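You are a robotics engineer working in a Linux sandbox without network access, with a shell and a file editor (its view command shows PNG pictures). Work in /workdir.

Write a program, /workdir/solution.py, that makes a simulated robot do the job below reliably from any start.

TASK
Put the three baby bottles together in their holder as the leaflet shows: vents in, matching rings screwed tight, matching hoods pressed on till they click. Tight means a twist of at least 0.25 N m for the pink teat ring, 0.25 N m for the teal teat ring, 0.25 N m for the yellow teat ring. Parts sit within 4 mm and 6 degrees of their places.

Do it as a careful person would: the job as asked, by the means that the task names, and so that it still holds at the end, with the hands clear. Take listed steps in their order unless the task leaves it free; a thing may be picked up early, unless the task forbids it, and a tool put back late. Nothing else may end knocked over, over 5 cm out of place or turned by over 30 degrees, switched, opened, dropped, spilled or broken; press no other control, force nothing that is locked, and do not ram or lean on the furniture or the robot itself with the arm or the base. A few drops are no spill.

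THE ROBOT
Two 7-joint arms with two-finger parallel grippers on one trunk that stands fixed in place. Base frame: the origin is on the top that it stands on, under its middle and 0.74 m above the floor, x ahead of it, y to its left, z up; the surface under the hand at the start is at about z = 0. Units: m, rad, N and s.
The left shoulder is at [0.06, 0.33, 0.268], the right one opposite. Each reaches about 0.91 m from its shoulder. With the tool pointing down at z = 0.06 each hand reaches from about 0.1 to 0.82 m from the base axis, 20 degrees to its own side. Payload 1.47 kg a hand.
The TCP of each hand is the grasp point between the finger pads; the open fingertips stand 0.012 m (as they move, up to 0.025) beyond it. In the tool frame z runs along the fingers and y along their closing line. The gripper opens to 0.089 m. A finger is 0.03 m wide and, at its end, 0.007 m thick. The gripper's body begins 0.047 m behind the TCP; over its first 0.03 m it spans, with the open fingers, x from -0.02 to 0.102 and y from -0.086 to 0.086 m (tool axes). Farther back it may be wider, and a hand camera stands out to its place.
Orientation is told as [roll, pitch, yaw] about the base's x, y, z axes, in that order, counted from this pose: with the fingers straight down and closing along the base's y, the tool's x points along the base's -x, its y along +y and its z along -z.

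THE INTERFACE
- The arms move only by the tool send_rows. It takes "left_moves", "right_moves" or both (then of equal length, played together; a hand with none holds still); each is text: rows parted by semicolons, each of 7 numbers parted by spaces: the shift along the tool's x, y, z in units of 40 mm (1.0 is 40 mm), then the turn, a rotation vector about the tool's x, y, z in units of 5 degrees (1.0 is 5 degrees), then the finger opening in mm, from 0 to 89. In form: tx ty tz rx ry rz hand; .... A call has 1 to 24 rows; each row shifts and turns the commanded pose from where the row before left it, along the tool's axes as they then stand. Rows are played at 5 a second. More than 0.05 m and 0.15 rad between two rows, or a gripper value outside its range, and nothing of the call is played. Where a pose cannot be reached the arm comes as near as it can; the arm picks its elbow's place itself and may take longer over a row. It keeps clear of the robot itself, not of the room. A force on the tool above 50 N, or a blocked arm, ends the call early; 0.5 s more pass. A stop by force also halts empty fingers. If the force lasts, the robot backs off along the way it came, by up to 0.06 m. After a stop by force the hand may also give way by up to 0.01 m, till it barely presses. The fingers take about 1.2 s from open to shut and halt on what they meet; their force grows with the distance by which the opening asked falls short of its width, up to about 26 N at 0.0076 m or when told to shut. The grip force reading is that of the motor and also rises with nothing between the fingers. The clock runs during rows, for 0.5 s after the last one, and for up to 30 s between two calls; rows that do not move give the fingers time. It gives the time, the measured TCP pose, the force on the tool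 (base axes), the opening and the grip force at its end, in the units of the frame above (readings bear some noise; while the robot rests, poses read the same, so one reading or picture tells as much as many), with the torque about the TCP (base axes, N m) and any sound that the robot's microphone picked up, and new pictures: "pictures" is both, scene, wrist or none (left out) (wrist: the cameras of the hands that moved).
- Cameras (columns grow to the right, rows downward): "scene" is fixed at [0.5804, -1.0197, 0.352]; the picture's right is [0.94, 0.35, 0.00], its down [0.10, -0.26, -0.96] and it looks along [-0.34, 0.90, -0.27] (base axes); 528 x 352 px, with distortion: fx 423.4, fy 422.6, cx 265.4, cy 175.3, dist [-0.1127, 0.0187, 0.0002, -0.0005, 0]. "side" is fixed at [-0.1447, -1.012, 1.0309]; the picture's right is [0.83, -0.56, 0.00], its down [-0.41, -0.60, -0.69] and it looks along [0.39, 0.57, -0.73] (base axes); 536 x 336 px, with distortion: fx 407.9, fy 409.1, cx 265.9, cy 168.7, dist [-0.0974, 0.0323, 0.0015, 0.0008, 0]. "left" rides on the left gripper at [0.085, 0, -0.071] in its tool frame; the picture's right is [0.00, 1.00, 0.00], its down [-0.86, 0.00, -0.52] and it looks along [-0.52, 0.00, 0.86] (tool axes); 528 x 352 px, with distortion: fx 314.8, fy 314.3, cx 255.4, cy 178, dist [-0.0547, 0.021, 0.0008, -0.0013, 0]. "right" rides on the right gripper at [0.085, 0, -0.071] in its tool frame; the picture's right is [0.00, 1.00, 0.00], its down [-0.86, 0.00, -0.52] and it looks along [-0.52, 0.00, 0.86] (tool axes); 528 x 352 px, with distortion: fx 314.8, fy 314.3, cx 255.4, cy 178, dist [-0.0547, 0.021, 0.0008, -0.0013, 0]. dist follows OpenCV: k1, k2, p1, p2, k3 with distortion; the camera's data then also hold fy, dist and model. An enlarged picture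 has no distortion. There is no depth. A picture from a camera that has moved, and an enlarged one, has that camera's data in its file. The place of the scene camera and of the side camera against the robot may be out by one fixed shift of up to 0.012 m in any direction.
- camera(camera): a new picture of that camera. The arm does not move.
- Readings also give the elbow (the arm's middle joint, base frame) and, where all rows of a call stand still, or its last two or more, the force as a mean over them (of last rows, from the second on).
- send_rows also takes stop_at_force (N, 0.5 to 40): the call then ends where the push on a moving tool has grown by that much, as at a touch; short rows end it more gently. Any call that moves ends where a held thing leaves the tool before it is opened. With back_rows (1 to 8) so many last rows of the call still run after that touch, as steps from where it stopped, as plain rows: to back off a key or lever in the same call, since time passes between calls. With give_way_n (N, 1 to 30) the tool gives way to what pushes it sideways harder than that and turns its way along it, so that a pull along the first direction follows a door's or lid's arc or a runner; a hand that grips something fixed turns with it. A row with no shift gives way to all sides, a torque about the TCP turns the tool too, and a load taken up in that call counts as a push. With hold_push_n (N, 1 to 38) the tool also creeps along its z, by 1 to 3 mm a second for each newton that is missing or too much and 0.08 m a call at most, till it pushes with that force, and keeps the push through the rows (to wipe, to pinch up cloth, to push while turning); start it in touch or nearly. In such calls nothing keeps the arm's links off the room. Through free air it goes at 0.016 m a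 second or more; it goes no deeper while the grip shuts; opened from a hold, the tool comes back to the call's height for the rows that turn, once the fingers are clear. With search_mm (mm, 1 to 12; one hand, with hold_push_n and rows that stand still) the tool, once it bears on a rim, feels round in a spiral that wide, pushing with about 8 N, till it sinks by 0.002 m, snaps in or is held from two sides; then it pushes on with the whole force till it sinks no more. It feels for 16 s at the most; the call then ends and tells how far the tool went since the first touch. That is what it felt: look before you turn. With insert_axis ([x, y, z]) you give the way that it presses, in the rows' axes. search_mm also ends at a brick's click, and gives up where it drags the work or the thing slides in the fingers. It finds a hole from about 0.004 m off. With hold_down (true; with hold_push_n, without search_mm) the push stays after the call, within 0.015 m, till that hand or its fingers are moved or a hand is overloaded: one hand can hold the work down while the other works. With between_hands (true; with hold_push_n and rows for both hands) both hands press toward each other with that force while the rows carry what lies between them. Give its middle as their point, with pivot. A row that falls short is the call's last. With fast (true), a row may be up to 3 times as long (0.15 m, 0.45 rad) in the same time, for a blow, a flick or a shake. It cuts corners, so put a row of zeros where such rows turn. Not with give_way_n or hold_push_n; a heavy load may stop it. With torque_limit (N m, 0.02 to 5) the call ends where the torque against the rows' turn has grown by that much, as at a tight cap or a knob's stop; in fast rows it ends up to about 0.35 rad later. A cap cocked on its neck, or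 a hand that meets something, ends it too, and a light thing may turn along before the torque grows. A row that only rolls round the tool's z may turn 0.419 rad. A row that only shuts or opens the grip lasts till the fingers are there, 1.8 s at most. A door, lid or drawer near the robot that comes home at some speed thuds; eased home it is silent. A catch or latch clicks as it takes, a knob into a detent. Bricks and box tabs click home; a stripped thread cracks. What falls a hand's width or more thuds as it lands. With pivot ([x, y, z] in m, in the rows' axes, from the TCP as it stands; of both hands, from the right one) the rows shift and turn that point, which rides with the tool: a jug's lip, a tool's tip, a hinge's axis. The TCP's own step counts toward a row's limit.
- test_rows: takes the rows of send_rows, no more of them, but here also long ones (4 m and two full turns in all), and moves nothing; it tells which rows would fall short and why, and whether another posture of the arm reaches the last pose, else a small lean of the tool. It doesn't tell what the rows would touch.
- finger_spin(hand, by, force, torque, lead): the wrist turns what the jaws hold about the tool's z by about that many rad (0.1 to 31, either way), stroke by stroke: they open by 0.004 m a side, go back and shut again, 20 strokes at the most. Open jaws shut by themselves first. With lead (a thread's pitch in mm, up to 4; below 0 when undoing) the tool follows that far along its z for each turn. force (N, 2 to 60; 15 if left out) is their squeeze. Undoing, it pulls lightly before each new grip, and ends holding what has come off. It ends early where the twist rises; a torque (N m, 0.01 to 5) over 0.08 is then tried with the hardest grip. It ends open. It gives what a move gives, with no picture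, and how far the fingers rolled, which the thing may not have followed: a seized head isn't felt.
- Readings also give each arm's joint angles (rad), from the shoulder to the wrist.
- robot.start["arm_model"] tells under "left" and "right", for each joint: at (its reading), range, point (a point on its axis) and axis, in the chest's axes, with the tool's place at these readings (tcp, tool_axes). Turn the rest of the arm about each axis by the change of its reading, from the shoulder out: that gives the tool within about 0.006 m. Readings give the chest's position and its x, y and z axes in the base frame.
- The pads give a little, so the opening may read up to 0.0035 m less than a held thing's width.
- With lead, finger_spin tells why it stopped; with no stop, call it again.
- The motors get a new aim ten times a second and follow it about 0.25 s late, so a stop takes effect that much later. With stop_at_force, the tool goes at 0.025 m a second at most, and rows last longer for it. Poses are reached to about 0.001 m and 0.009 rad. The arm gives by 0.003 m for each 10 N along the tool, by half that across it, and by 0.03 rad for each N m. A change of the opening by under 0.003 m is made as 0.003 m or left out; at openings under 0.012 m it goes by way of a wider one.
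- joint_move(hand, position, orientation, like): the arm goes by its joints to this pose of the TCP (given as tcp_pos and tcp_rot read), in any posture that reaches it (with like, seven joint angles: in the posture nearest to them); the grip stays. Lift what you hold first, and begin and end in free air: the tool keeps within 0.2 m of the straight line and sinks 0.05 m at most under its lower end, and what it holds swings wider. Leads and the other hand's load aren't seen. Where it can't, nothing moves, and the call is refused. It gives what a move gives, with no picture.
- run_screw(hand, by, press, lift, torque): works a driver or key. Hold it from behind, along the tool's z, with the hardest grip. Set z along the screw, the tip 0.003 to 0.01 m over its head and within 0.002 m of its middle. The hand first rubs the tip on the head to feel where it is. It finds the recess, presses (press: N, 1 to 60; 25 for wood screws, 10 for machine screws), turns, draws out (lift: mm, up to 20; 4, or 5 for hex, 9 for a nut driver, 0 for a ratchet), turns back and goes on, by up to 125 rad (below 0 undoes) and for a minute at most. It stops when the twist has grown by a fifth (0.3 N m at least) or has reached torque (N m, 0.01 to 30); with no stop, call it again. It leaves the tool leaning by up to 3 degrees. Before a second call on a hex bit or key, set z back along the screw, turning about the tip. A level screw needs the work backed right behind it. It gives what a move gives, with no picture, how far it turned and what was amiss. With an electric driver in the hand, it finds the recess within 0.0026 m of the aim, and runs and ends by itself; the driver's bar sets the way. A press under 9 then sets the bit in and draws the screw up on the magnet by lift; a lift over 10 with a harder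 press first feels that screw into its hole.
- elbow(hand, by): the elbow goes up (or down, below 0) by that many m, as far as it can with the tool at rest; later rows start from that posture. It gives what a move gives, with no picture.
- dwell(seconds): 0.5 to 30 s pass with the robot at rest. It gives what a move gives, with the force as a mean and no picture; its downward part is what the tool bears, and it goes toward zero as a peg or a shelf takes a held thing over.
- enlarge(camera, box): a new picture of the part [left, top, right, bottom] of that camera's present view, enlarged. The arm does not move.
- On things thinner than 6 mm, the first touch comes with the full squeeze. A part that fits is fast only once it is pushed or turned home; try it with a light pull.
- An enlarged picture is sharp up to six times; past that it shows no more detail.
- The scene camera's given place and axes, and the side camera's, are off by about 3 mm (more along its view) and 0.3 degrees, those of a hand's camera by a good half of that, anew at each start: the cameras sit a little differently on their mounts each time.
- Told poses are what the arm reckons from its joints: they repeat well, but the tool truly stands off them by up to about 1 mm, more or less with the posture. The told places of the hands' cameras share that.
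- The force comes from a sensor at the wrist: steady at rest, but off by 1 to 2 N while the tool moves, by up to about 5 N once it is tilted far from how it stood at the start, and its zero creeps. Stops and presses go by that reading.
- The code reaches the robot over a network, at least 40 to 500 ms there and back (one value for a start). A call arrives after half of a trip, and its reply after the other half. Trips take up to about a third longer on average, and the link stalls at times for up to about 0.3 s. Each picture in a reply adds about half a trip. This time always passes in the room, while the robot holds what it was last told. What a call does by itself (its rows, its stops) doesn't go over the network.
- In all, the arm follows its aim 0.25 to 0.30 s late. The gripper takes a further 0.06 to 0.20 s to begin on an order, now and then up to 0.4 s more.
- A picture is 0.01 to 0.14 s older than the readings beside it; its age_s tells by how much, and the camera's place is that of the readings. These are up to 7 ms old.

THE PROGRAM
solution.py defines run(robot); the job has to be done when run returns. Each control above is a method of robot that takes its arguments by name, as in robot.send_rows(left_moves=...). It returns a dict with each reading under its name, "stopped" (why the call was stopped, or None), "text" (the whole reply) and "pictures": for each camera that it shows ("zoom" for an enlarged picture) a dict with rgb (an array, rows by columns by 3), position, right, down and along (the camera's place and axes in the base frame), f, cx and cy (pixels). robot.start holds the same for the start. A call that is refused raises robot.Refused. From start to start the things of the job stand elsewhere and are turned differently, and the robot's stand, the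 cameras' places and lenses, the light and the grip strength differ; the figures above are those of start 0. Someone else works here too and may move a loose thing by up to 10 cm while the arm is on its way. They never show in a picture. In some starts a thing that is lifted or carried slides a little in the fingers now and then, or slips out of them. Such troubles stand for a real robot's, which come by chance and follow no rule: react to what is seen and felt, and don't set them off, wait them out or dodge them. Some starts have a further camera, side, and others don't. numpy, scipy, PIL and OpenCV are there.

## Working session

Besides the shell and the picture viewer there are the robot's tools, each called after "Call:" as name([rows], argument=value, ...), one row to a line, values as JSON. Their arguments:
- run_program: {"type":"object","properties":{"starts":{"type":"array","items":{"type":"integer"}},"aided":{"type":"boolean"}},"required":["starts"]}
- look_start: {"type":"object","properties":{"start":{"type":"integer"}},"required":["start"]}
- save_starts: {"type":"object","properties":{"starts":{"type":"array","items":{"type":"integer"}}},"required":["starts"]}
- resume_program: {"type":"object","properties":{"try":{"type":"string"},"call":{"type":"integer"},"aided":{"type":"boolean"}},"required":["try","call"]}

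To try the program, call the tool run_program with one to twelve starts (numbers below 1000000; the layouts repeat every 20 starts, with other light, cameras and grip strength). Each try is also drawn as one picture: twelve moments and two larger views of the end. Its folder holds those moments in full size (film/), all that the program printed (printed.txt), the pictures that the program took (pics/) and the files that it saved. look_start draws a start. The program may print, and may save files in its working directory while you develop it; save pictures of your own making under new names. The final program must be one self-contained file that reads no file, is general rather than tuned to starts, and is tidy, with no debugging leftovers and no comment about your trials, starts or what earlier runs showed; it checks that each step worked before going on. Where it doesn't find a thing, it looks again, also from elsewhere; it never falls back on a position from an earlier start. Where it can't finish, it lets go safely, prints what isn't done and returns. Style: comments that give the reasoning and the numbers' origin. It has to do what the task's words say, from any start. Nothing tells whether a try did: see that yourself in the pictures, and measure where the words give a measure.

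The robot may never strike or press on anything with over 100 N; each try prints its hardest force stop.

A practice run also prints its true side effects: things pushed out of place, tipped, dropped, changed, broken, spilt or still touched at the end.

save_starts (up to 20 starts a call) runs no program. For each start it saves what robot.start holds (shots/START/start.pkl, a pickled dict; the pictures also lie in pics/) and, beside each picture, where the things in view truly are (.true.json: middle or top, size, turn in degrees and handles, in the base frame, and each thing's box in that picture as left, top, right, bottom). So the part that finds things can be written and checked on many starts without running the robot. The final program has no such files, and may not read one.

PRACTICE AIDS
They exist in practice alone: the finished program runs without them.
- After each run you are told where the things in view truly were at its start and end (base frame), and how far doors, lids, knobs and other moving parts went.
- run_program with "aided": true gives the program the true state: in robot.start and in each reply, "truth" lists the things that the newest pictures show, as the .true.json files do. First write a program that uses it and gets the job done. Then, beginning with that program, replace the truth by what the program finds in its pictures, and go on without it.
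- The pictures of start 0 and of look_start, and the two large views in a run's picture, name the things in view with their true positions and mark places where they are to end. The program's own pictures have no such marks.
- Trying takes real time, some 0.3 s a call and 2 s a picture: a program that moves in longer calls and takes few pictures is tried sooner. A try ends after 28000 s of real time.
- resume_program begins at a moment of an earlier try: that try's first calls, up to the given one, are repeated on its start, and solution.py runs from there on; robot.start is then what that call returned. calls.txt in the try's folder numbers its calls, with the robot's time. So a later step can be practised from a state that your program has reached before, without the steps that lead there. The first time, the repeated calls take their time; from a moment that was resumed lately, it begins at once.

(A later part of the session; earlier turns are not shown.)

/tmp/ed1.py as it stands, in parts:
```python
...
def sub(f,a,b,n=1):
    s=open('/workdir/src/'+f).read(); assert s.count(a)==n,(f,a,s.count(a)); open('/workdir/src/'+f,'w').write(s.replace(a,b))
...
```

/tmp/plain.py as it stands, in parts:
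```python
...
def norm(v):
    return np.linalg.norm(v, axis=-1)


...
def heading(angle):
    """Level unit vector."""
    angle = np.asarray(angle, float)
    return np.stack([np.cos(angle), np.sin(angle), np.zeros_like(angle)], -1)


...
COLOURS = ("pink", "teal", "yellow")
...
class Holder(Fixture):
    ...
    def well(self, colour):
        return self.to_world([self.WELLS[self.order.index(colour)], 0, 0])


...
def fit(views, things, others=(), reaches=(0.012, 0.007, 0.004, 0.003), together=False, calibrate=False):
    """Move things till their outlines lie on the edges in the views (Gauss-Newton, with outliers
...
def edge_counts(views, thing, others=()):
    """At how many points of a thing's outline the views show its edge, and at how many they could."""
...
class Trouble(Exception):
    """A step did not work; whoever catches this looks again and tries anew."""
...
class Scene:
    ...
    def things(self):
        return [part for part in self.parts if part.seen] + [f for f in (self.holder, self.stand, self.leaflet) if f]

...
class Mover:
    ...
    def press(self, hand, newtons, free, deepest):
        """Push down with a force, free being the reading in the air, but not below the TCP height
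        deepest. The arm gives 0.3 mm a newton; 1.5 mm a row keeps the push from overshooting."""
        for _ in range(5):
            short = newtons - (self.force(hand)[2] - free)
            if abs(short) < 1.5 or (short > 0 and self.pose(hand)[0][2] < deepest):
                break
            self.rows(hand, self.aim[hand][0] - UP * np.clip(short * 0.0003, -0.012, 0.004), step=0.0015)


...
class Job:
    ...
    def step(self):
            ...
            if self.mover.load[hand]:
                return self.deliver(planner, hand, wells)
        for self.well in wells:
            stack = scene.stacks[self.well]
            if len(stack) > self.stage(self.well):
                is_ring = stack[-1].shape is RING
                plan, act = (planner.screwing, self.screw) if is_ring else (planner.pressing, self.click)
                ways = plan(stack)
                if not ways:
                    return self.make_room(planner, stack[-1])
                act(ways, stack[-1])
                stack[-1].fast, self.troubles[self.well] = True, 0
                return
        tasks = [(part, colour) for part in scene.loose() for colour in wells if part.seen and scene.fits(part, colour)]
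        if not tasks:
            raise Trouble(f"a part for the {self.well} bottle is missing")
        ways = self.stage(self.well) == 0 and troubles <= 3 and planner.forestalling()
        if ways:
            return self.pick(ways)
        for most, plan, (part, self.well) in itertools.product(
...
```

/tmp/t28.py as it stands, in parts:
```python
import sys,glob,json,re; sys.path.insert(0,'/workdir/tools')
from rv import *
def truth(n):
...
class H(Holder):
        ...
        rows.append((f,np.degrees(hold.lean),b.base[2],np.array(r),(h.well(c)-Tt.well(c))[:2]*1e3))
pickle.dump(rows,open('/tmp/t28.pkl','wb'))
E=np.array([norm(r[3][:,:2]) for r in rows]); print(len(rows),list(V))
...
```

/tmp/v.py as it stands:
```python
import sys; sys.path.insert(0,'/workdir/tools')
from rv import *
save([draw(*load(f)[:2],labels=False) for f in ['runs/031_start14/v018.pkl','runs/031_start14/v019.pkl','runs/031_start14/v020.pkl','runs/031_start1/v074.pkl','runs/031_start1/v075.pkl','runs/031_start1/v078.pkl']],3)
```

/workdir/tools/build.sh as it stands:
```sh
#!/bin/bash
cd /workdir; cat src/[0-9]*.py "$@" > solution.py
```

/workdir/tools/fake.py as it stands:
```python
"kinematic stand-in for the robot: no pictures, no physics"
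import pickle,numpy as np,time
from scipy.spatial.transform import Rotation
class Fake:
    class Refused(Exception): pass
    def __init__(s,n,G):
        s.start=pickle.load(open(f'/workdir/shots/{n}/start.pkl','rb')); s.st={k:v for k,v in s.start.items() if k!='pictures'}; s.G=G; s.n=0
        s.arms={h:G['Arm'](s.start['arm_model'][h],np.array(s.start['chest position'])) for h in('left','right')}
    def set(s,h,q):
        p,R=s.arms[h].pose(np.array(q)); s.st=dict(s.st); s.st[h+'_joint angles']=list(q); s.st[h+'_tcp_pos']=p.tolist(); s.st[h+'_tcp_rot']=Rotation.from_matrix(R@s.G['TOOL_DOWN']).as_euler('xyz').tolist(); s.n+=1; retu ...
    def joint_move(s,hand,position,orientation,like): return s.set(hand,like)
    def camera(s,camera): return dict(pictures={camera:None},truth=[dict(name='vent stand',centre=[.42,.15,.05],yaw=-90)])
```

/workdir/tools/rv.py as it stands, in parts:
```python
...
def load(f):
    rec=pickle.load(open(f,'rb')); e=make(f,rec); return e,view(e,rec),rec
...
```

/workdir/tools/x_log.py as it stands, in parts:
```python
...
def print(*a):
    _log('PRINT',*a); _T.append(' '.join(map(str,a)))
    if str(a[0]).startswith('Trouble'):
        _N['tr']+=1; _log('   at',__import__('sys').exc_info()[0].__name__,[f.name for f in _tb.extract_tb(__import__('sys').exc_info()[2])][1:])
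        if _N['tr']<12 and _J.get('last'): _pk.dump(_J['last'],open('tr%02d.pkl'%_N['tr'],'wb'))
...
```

```bash
cd /workdir; cat > /tmp/t29.py <<'EOF'
import sys,glob,json,re; sys.path.insert(0,'/workdir/tools')
from rv import *
exec(open('/tmp/t28.py').read().split("V={")[0].split("from rv import *")[1])
V={'now':[.03,.03,1e-5,1e-5,1e-5,.2],'t1':[.001,.001,.001,1e-5,1e-5,.008],'t1.5':[.001,.001,.0005,1e-5,1e-5,.008],'t2.5':[.002,.002,.0005,1e-5,1e-5,.015],'t.7':[.0007,.0007,.0005,1e-5,1e-5,.005]}
rows=pickle.load(open('/tmp/t28.pkl','rb')); g=np.random.default_rng(0); out=[]
for f,lean,z,_,before in rows:
    if norm(before)>2.2: continue
    e,v,rec=load(f); sc=e.scene; h=sc.holder; c=COLOURS[rec['load'][0]]; true=h.well(c)[:2]-before/1e3
    others=[t for t in sc.things() if t is not h]; r=[]
    for off in (0,.004,.012):
        d=heading(g.uniform(0,7))*off
        for k,sp in V.items():
            F=H(h.base+d,h.yaw); F.order=h.order; F.freedom=lambda:(np.eye(3),sp); fit([v],[F],others,reaches=(.007,.004,.003))
            near,looked=edge_counts([v],F,others); r.append([norm(F.well(c)[:2]-true)*1e3,near<.4*looked or norm(F.base-h.base-d)>.008])
    out.append(r)
A=np.array(out,float).reshape(len(out),3,len(V),2); print(len(A),list(V))
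for i,off in enumerate((0,4,12)):
    E,no=A[:,i,:,0],A[:,i,:,1]; K=np.where(no>0,0,E)
    print(off,'rms',np.sqrt((K**2).mean(0)).round(2),'max',K.max(0).round(1),'>3mm',(K>3).sum(0),'rejected',no.sum(0))
EOF
OMP_NUM_THREADS=1 python /tmp/t29.py
```

```text
262 ['now', 't1', 't1.5', 't2.5', 't.7']
0 rms [1.32 1.19 1.15 1.2  1.13] max [3.8 3.  3.1 3.3 2.9] >3mm [3 1 1 2 0] rejected [0. 0. 0. 0. 0.]
4 rms [1.67 2.27 2.26 1.68 2.54] max [4.7 5.3 5.3 4.7 5.3] >3mm [18 49 50 19 69] rejected [0. 1. 0. 0. 4.]
12 rms [4.47 6.76 6.75 7.33 6.47] max [18.7 13.5 13.5 13.6 13.5] >3mm [ 47  91  91 125  80] rejected [214. 171. 171. 137. 182.]
```

```bash
cd /workdir; cat > /tmp/t30.py <<'EOF'
import sys,glob,json,re; sys.path.insert(0,'/workdir/tools')
from rv import *
exec(open('/tmp/t28.py').read().split("V={")[0].split("from rv import *")[1])
V={'now':[.03,.03,1e-5,1e-5,1e-5,.2],'t1':[.001,.001,.001,1e-5,1e-5,.008],'t1.5':[.001,.001,.0005,1e-5,1e-5,.008],'t2.5':[.002,.002,.0005,1e-5,1e-5,.015],'w.5':[.03,.03,.0005,1e-5,1e-5,.2],'w.3':[.004,.004,.0003,1e-5,1e-5,.03]}
rows=pickle.load(open('/tmp/t28.pkl','rb')); g=np.random.default_rng(0); out=[]
for f,lean,z,_,before in rows:
    if norm(before)>2.2: continue
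    e,v,rec=load(f); sc=e.scene; h=sc.holder; c=COLOURS[rec['load'][0]]; true=h.well(c)[:2]-before/1e3
    others=[t for t in sc.things() if t is not h]; r=[]
    for off in (0,.004,.012):
        d=heading(g.uniform(0,7))*off
        for k,sp in V.items():
            F=H(h.base+d,h.yaw); F.order=h.order; F.freedom=lambda:(np.eye(3),sp); fit([v],[F],others,reaches=(.007,.004,.003))
            near,looked=edge_counts([v],F,others); r.append([norm(F.well(c)[:2]-true)*1e3,near<.4*looked or norm(F.base-h.base-d)>.008,near,z,norm(F.well(c)[:2]-h.well(c)[:2]-d[:2])*1e3])
    out.append(r)
A=np.array(out,float).reshape(len(out),3,len(V),5); print(len(A),list(V)); pickle.dump(A,open('/tmp/t30.pkl','wb'))
for share in (0,.8,.9,.97):
  print('share',share)
  for i,off in enumerate((0,4,12)):
    E,no,near=A[:,i,:,0],A[:,i,:,1],A[:,i,:,2]; E=np.where(near>=share*near[:,:1],E,E[:,:1]); K=np.where(no[:,:1]>0,0,E)
    print(' ',off,'rms',np.sqrt((K**2).mean(0)).round(2),'max',K.max(0).round(1),'>2.5mm',(K>2.5).sum(0),'>3mm',(K>3).sum(0))
EOF
OMP_NUM_THREADS=1 python /tmp/t30.py
```

```text
262 ['now', 't1', 't1.5', 't2.5', 'w.5', 'w.3']
share 0
  0 rms [1.32 1.19 1.15 1.2  1.52 1.26] max [ 3.8  3.   3.1  3.3 13.5  3.2] >2.5mm [4 5 3 3 6 4] >3mm [3 1 1 2 4 3]
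  4 rms [1.67 2.28 2.26 1.68 1.83 1.63] max [ 4.7  5.3  5.3  4.7 13.6  4.7] >2.5mm [28 79 71 30 27 26] >3mm [18 50 50 19 17 14]
  12 rms [4.47 4.9  4.9  4.73 4.49 4.56] max [18.7 13.5 13.5 13.6 18.7 14.1] >2.5mm [48 48 48 48 47 48] >3mm [47 48 48 48 46 48]
share 0.8
  0 rms [1.32 1.19 1.15 1.2  1.52 1.26] max [ 3.8  3.   3.1  3.3 13.5  3.2] >2.5mm [4 5 3 3 6 4] >3mm [3 1 1 2 4 3]
  4 rms [1.67 2.26 2.24 1.68 1.83 1.63] max [ 4.7  5.3  5.3  4.7 13.6  4.7] >2.5mm [28 76 70 30 27 26] >3mm [18 48 49 19 17 14]
  12 rms [4.47 4.74 4.78 4.63 4.49 4.52] max [18.7 14.6 14.6 13.6 18.7 14.1] >2.5mm [48 48 48 48 47 48] >3mm [47 48 48 48 46 48]
share 0.9
  0 rms [1.32 1.19 1.15 1.2  1.52 1.26] max [ 3.8  3.   3.1  3.3 13.5  3.2] >2.5mm [4 5 3 3 6 4] >3mm [3 1 1 2 4 3]
  4 rms [1.67 2.19 2.12 1.68 1.83 1.63] max [ 4.7  5.3  5.3  4.7 13.6  4.7] >2.5mm [28 69 58 30 27 26] >3mm [18 42 39 19 17 14]
  12 rms [4.47 4.74 4.75 4.63 4.49 4.51] max [18.7 14.6 14.6 13.6 18.7 14.1] >2.5mm [48 48 48 48 47 48] >3mm [47 48 48 48 46 48]
share 0.97
  0 rms [1.32 1.2  1.16 1.21 1.28 1.27] max [3.8 3.  3.1 3.3 3.9 3.2] >2.5mm [4 5 3 3 4 4] >3mm [3 1 1 2 3 3]
  4 rms [1.67 1.97 1.91 1.69 1.63 1.63] max [4.7 4.7 4.8 4.7 4.7 4.7] >2.5mm [28 51 44 28 24 26] >3mm [18 29 26 18 16 14]
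  12 rms [4.47 4.44 4.37 4.44 4.49 4.4 ] max [18.7 14.6 14.6 13.6 18.7 14.1] >2.5mm [48 48 48 48 47 48] >3mm [47 48 48 48 46 48]
```

```bash
cd /workdir; pkill -f tools/pv.py; cat > solution.py <<'EOF'
def run(robot):
    s = robot.start
    print({k: s[k] for k in s if k.startswith("left") and "joint" not in k and "elbow" not in k}, s["stopped"])
    d = robot.camera(camera="left")
    print([{k: t[k] for k in ("name", "centre", "tilt", "yaw")} for t in d["truth"] if t["name"] in ("pink bottle", "bottle holder")])
    robot.camera(camera="scene")
EOF
```

```text
(no output)
```

Call:
resume_program(try="042_start72", call=41, aided=true)

```text
start 72: the program ran to its end; ended at 103 s after 2 calls; force stops 0; side effects: colic pink is still touched; picture: runs/045_start72/film.png
truly, at the start (base frame, m): bottle holder middle [0.235, -0.058, 0.016], turned 158.0 degrees; pink bottle middle [0.456, -0.066, 0.059], turned 9.0 degrees; vent tube middle [0.297, 0.363, 0.057], turned -122.0 degrees; teal bottle middle [0.082, 0.202, 0.059], turned 36.0 degrees; vent tube middle [0.274, 0.3, 0.015], turned -82.0 degrees; yellow bottle middle [0.184, 0.104, 0.059], turned -37.0 degrees; vent tube middle [0.449, 0.296, 0.013], turned 20.0 degrees; pink teat ring middle [0.086, -0.501, 0.031], turned -134.0 degrees; pink bottle hood middle [0.434, -0.359, 0.026], turned 112.0 degrees; teal teat ring middle [0.235, -0.375, 0.031], turned -177.0 degrees; teal bottle hood middle [0.332, -0.532, 0.026], turned 29.0 degrees; yellow teat ring middle [0.309, -0.263, 0.031], turned 108.0 degrees; yellow bottle hood middle [0.192, -0.267, 0.026], turned -140.0 degrees; vent stand middle [0.314, 0.243, 0.052], turned -95.0 degrees; leaflet middle [0.627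, -0.016, 0.133], turned -86.0 degrees
truly, at the end (base frame, m): bottle holder middle [0.235, -0.058, 0.016], turned 158.0 degrees; pink bottle middle [0.315, -0.091, 0.085], turned 8.0 degrees; vent tube middle [0.297, 0.363, 0.057], turned -122.0 degrees; teal bottle middle [0.082, 0.202, 0.059], turned 36.0 degrees; vent tube middle [0.274, 0.3, 0.015], turned -82.0 degrees; yellow bottle middle [0.184, 0.104, 0.059], turned -37.0 degrees; vent tube middle [0.449, 0.296, 0.013], turned 20.0 degrees; pink teat ring middle [0.086, -0.501, 0.031], turned -134.0 degrees; pink bottle hood middle [0.434, -0.359, 0.026], turned 112.0 degrees; teal teat ring middle [0.235, -0.375, 0.031], turned -177.0 degrees; teal bottle hood middle [0.332, -0.532, 0.026], turned 29.0 degrees; yellow teat ring middle [0.309, -0.263, 0.031], turned 108.0 degrees; yellow bottle hood middle [0.192, -0.267, 0.026], turned -140.0 degrees; leaflet middle [0.627, -0.016, 0.133], turned -86.0 degrees; vent stand middle [0.314, 0.243, 0.052], turned -95.0 degrees
{'left_tcp_pos': [0.3151, -0.0907, 0.1108], 'left_tcp_rot': [0.0, -0.003, 2.239], 'left_wrist_force': [0.0, 0.2, -0.5], 'left_torque': [-0.02, 0.0, -0.01], 'left_opening': 0.0555, 'left_grasp_force': 27.1} stopped in row 2 (left hand): the force on the tool changed by as much as was asked; the commanded pose now lies on the row's line, as far along as the tool got
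[{'name': 'bottle holder', 'centre': [0.235, -0.058, 0.016], 'tilt': 0, 'yaw': 158.0}, {'name': 'pink bottle', 'centre': [0.315, -0.091, 0.085], 'tilt': 1, 'yaw': 8.0}]
```

Call:
resume_program(try="042_start72", call=46, aided=true)

```text
start 72: the program ran to its end; ended at 109 s after 2 calls; force stops 0; side effects: colic pink is still touched; picture: runs/046_start72/film.png
truly, at the start (base frame, m): bottle holder middle [0.235, -0.058, 0.016], turned 158.0 degrees; pink bottle middle [0.456, -0.066, 0.059], turned 9.0 degrees; vent tube middle [0.297, 0.363, 0.057], turned -122.0 degrees; teal bottle middle [0.082, 0.202, 0.059], turned 36.0 degrees; vent tube middle [0.274, 0.3, 0.015], turned -82.0 degrees; yellow bottle middle [0.184, 0.104, 0.059], turned -37.0 degrees; vent tube middle [0.449, 0.296, 0.013], turned 20.0 degrees; pink teat ring middle [0.086, -0.501, 0.031], turned -134.0 degrees; pink bottle hood middle [0.434, -0.359, 0.026], turned 112.0 degrees; teal teat ring middle [0.235, -0.375, 0.031], turned -177.0 degrees; teal bottle hood middle [0.332, -0.532, 0.026], turned 29.0 degrees; yellow teat ring middle [0.309, -0.263, 0.031], turned 108.0 degrees; yellow bottle hood middle [0.192, -0.267, 0.026], turned -140.0 degrees; vent stand middle [0.314, 0.243, 0.052], turned -95.0 degrees; leaflet middle [0.627, -0.016, 0.133], turned -86.0 degrees
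truly, at the end (base frame, m): bottle holder middle [0.235, -0.058, 0.016], turned 158.0 degrees; pink bottle middle [0.315, -0.091, 0.069], turned 8.0 degrees; vent tube middle [0.297, 0.363, 0.057], turned -122.0 degrees; teal bottle middle [0.082, 0.202, 0.059], turned 36.0 degrees; vent tube middle [0.274, 0.3, 0.015], turned -82.0 degrees; yellow bottle middle [0.184, 0.104, 0.059], turned -37.0 degrees; vent tube middle [0.449, 0.296, 0.013], turned 20.0 degrees; pink teat ring middle [0.086, -0.501, 0.031], turned -134.0 degrees; pink bottle hood middle [0.434, -0.359, 0.026], turned 112.0 degrees; teal teat ring middle [0.235, -0.375, 0.031], turned -177.0 degrees; teal bottle hood middle [0.332, -0.532, 0.026], turned 29.0 degrees; yellow teat ring middle [0.309, -0.263, 0.031], turned 108.0 degrees; yellow bottle hood middle [0.192, -0.267, 0.026], turned -140.0 degrees; leaflet middle [0.627, -0.016, 0.133], turned -86.0 degrees; vent stand middle [0.314, 0.243, 0.052], turned -95.0 degrees
{'left_tcp_pos': [0.3149, -0.0907, 0.0953], 'left_tcp_rot': [0.0, -0.002, 2.239], 'left_wrist_force': [0.0, 0.0, -0.7], 'left_torque': [0.0, 0.0, -0.01], 'left_opening': 0.0555, 'left_grasp_force': 27.1} None
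[{'name': 'bottle holder', 'centre': [0.235, -0.058, 0.016], 'tilt': 0, 'yaw': 158.0}, {'name': 'pink bottle', 'centre': [0.315, -0.091, 0.069], 'tilt': 1, 'yaw': 8.0}]
```

Call:
resume_program(try="042_start72", call=47, aided=true)

```text
start 72: the program ran to its end; ended at 126 s after 2 calls; force stops 0; side effects: colic pink is still touched; picture: runs/047_start72/film.png
truly, at the start (base frame, m): bottle holder middle [0.235, -0.058, 0.016], turned 158.0 degrees; pink bottle middle [0.456, -0.066, 0.059], turned 9.0 degrees; vent tube middle [0.297, 0.363, 0.057], turned -122.0 degrees; teal bottle middle [0.082, 0.202, 0.059], turned 36.0 degrees; vent tube middle [0.274, 0.3, 0.015], turned -82.0 degrees; yellow bottle middle [0.184, 0.104, 0.059], turned -37.0 degrees; vent tube middle [0.449, 0.296, 0.013], turned 20.0 degrees; pink teat ring middle [0.086, -0.501, 0.031], turned -134.0 degrees; pink bottle hood middle [0.434, -0.359, 0.026], turned 112.0 degrees; teal teat ring middle [0.235, -0.375, 0.031], turned -177.0 degrees; teal bottle hood middle [0.332, -0.532, 0.026], turned 29.0 degrees; yellow teat ring middle [0.309, -0.263, 0.031], turned 108.0 degrees; yellow bottle hood middle [0.192, -0.267, 0.026], turned -140.0 degrees; vent stand middle [0.314, 0.243, 0.052], turned -95.0 degrees; leaflet middle [0.627, -0.016, 0.133], turned -86.0 degrees
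truly, at the end (base frame, m): bottle holder middle [0.233, -0.059, 0.016], turned 158.0 degrees; pink bottle middle [0.312, -0.086, 0.069], turned 7.0 degrees; vent tube middle [0.297, 0.363, 0.057], turned -122.0 degrees; teal bottle middle [0.082, 0.202, 0.059], turned 36.0 degrees; vent tube middle [0.274, 0.3, 0.015], turned -82.0 degrees; yellow bottle middle [0.184, 0.104, 0.059], turned -37.0 degrees; vent tube middle [0.449, 0.296, 0.013], turned 20.0 degrees; pink teat ring middle [0.086, -0.501, 0.031], turned -134.0 degrees; pink bottle hood middle [0.434, -0.359, 0.026], turned 112.0 degrees; teal teat ring middle [0.235, -0.375, 0.031], turned -177.0 degrees; teal bottle hood middle [0.332, -0.532, 0.026], turned 29.0 degrees; yellow teat ring middle [0.309, -0.263, 0.031], turned 108.0 degrees; yellow bottle hood middle [0.192, -0.267, 0.026], turned -140.0 degrees; leaflet middle [0.627, -0.016, 0.133], turned -86.0 degrees; vent stand middle [0.314, 0.243, 0.052], turned -95.0 degrees
{'left_tcp_pos': [0.3114, -0.0841, 0.0946], 'left_tcp_rot': [0.023, 0.004, 2.25], 'left_wrist_force': [-5.9, -5.9, 8.7], 'left_mean force': [-0.81, 0.69, 7.51], 'left_torque': [-0.26, 0.41, 0.02], 'left_opening': 0.0552, 'left_grasp_force': 26.2} None
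[{'name': 'bottle holder', 'centre': [0.233, -0.059, 0.016], 'tilt': 0, 'yaw': 158.0}, {'name': 'pink bottle', 'centre': [0.312, -0.086, 0.069], 'tilt': 6, 'yaw': 7.0}]
```

```bash
cd /workdir; tools/build.sh; cmp solution.py /tmp/plain.py && echo plain
```

```text
plain
```

```bash
cd /workdir; python - <<'EOF'
import sys; sys.path.insert(0,'/tmp')
from ed1 import sub
sub('50_motion.py','''        for _ in range(5):
            short = newtons''','''        for _ in range(12):  # enough to follow a bottle that slides all the way down its well
            short = newtons''')
sub('80_job.py','''        if not ways:
            raise Trouble(f"the {work} can't be reached")
''','''        if not ways:
            self.troubles.update([self.well])  # it counts twice, since another look seldom changes it
            raise Trouble(f"the {work} can't be reached")
''')
EOF
tools/build.sh; cp solution.py /tmp/plain.py; python tools/cat.py out/pvf.png 2 1.1 /tmp/pv53.png /tmp/pv67.png; cat /tmp/pvA.out /tmp/pvB.out | awk '{print $2}' | sort | uniq -c; grep -h FAIL /tmp/pvA.out /tmp/pvB.out | cut -c1-120
```

```text
      4 FAIL
     64 OK
29 FAIL 302s v:L-40/0.8 v:L-60/1.5 ROOM(blue vent) !the blue vent can't be reached. ROOM(blue vent) !the blue vent can't
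53 FAIL 1155s v:L-50/0.8 v:L-72/0.3 >TABLEL-72/0.2 v:R-60/0.4 ROOM(blue vent) !the blue vent can't be reached. ROOM(blue
67 FAIL 417s v:L-72/1.0 PUSHL15/3.5 (0.17) v:L-87/1.7 >TABLEL-87/0.2 v:L-50/0.5 ROOM(blue vent) !the blue vent can't be 
70 FAIL 254s v:L-50/0.8 v:L87/0.1 >TABLEL87/0.1 v:L-50/0.5 ROOM(blue vent) !the blue vent can't be reached. ROOM(blue ve
```

View /workdir/out/pvf.png

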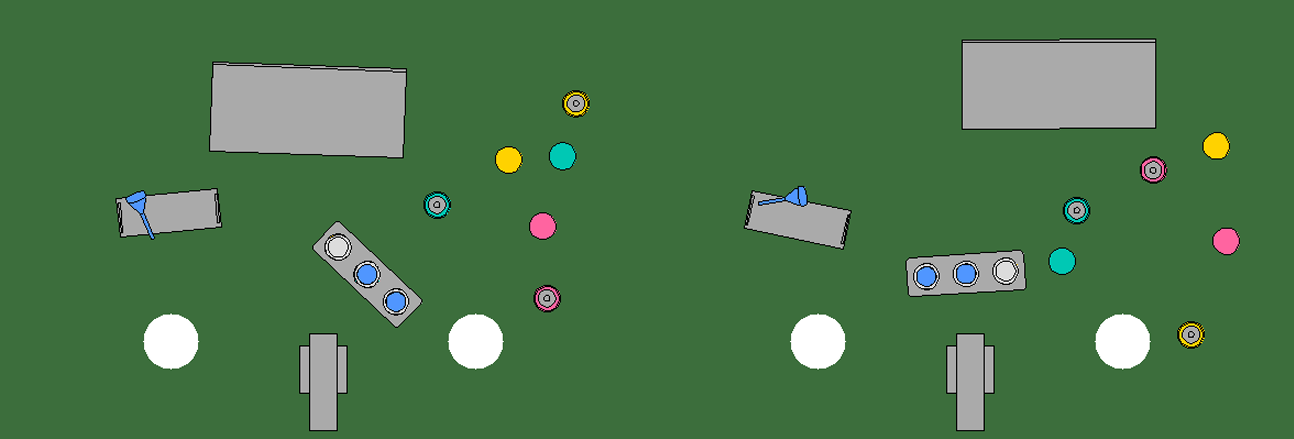

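```bash
cd /workdir; tools/build.sh; awk 'length>120' solution.py; python -m pyflakes solution.py 2>/dev/null; python -c "import ast;ast.parse(open('solution.py').read())"; cp solution.py /tmp/sol_048.py; diff /tmp/sol_042.py solution.py; ps aux | grep -E "[p]v.py|[t]2[0-9].py" | wc -l
```

```text
1013a1014
>     ASIDE = 1.35  # rad: an arm that is swung out this far leaves the whole table to the other
1183,1184c1184,1185
<     def parked(self, hand):
<         """Out to the side, with the tool down."""
---
>     def parked(self, hand, out=ASIDE):
>         """Swung out to the side by so many rad, with the tool down."""
1186c1187
<         return np.array([arm.side * arm.axes[0, 2] * 1.35, -0.35, 0, 2.05, 0, 1.44, roll])
---
>         return np.array([arm.side * arm.axes[0, 2] * out, -0.35, 0, 2.05, 0, 1.44, roll])
1188,1189c1189,1191
<     def park(self, hand):
<         return np.abs(self.joints(hand) - self.parked(hand)).max() < 0.2 or self.travel(hand, self.parked(hand))
---
>     def park(self, hand, out=ASIDE):
>         goal = self.parked(hand, out)
>         return np.abs(self.joints(hand) - goal).max() < 0.2 or self.travel(hand, goal)
1192,1196c1194,1199
<         """Get the other arm out of this one's way, this one giving way first if it has to."""
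<         for _ in range(2):  # the search for a route is a random one
<             if self.park(other(hand)) or (self.park(hand) and self.park(other(hand))):
<                 return
<         raise Trouble(f"no clear way for the {other(hand)} arm")
---
>         """Get the other arm out of this one's way. Where they bar each other, either may have to give
>         way first, and only in part if its shoulder can't swing past the other's wrist."""
>         if not self.park(other(hand)) and not any(
>                 self.park(first, out) and self.park(other(first)) and self.park(other(hand))
>                 for out in (self.ASIDE, 0.2, -0.4) for first in (hand, other(hand))):
>             raise Trouble(f"no clear way for the {other(hand)} arm")
1245c1248
<         for _ in range(5):
---
>         for _ in range(12):  # enough to follow a bottle that slides all the way down its well
1522c1525
< SPINS = np.radians(np.arange(0, 360, 15))
---
> SPINS, FINE_SPINS = np.radians(np.arange(0, 360, 15)), np.radians(np.arange(0, 360, 7.5))
1557c1560,1562
<     whim: a random cost of up to this much for each hold, so that a failed plan is not repeated."""
---
>     whim: a random cost of up to this much for each hold, so that a failed plan is not repeated.
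>     bold: as a last resort, search more finely, let the fingers open by just 4 mm a side, and let the
>         hand come within 1 mm of things, which is about how well their places are known."""
1562c1567
<     def __init__(self, mover, whim=0.0):
---
>     def __init__(self, mover, whim=0.0, bold=False):
1563a1569
>         self.spins, self.least_gape, self.least_gap = (FINE_SPINS, 0.008, 0.001) if bold else (SPINS, 0.011, 0.0025)
1568c1574
<         places are known to a millimetre; the others get 2.5 mm at least, and 20 mm if they can."""
---
>         places are known to a millimetre; the others get the least gap, and 20 mm if they can."""
1579c1585
<         good &= (things > 0.0025) & (table > 0.002) & (robot > 0.01) & (arm.room(q) > 0)
---
>         good &= (things > self.least_gap) & (table > 0.002) & (robot > 0.01) & (arm.room(q) > 0)
1645c1651
<         for lift, gape in itertools.product(self.lifts(pose, [hold.part, *under]), (0.02, 0.011)):
---
>         for lift, gape in itertools.product(self.lifts(pose, [hold.part, *under]), (0.02, self.least_gape)):
1647c1653,1654
<                 found = sorted(found + self.ways(hand, hold, pose, gape, under, lift), key=lambda way: way.cost)
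---
>                 found += self.ways(hand, hold, pose, gape, under, lift, spins=self.spins)
>                 found.sort(key=lambda way: way.cost)
1749c1756,1757
<         return first_found(self.aside(part, hold) for part in barred for hold in Hold.kinds(part))
---
>         return first_found(planner.aside(part, hold) for planner in (self, Planner(self.mover, self.whim, bold=True))
>                            for part in barred for hold in Hold.kinds(part))
1760a1769
>                     path = [0 * UP, (far + 0.01) * along]
1762c1771
<                             for way in self.ways(hand, hold, part, 0, lift=[0 * UP, (far + 0.01) * along])]
---
>                             for way in self.ways(hand, hold, part, 0, lift=path, spins=self.spins)]
1780c1789
<         for spins, slant in itertools.product((SPINS, SPINS + SPINS[1] / 2), (None, UP + heading(0))):
---
>         for spins, slant in itertools.product((SPINS, FINE_SPINS[1::2]), (None, UP + heading(0))):
1882c1891,1892
<         planner = Planner(self.mover, whim=0.5 * max(max(self.troubles[colour] for colour in wells) - 1, 0))
---
>         troubles = max(self.troubles[colour] for colour in wells)
>         planner = Planner(self.mover, whim=0.5 * max(troubles - 1, 0), bold=troubles > 3)
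1900,1901c1910
<         early = self.stage(self.well) == 0 and not any(self.troubles[colour] > 3 for colour in wells)
<         ways = early and planner.forestalling()
---
>         ways = self.stage(self.well) == 0 and troubles <= 3 and planner.forestalling()
1917a1927
>             self.troubles.update([self.well])  # it counts twice, since another look seldom changes it
0
```

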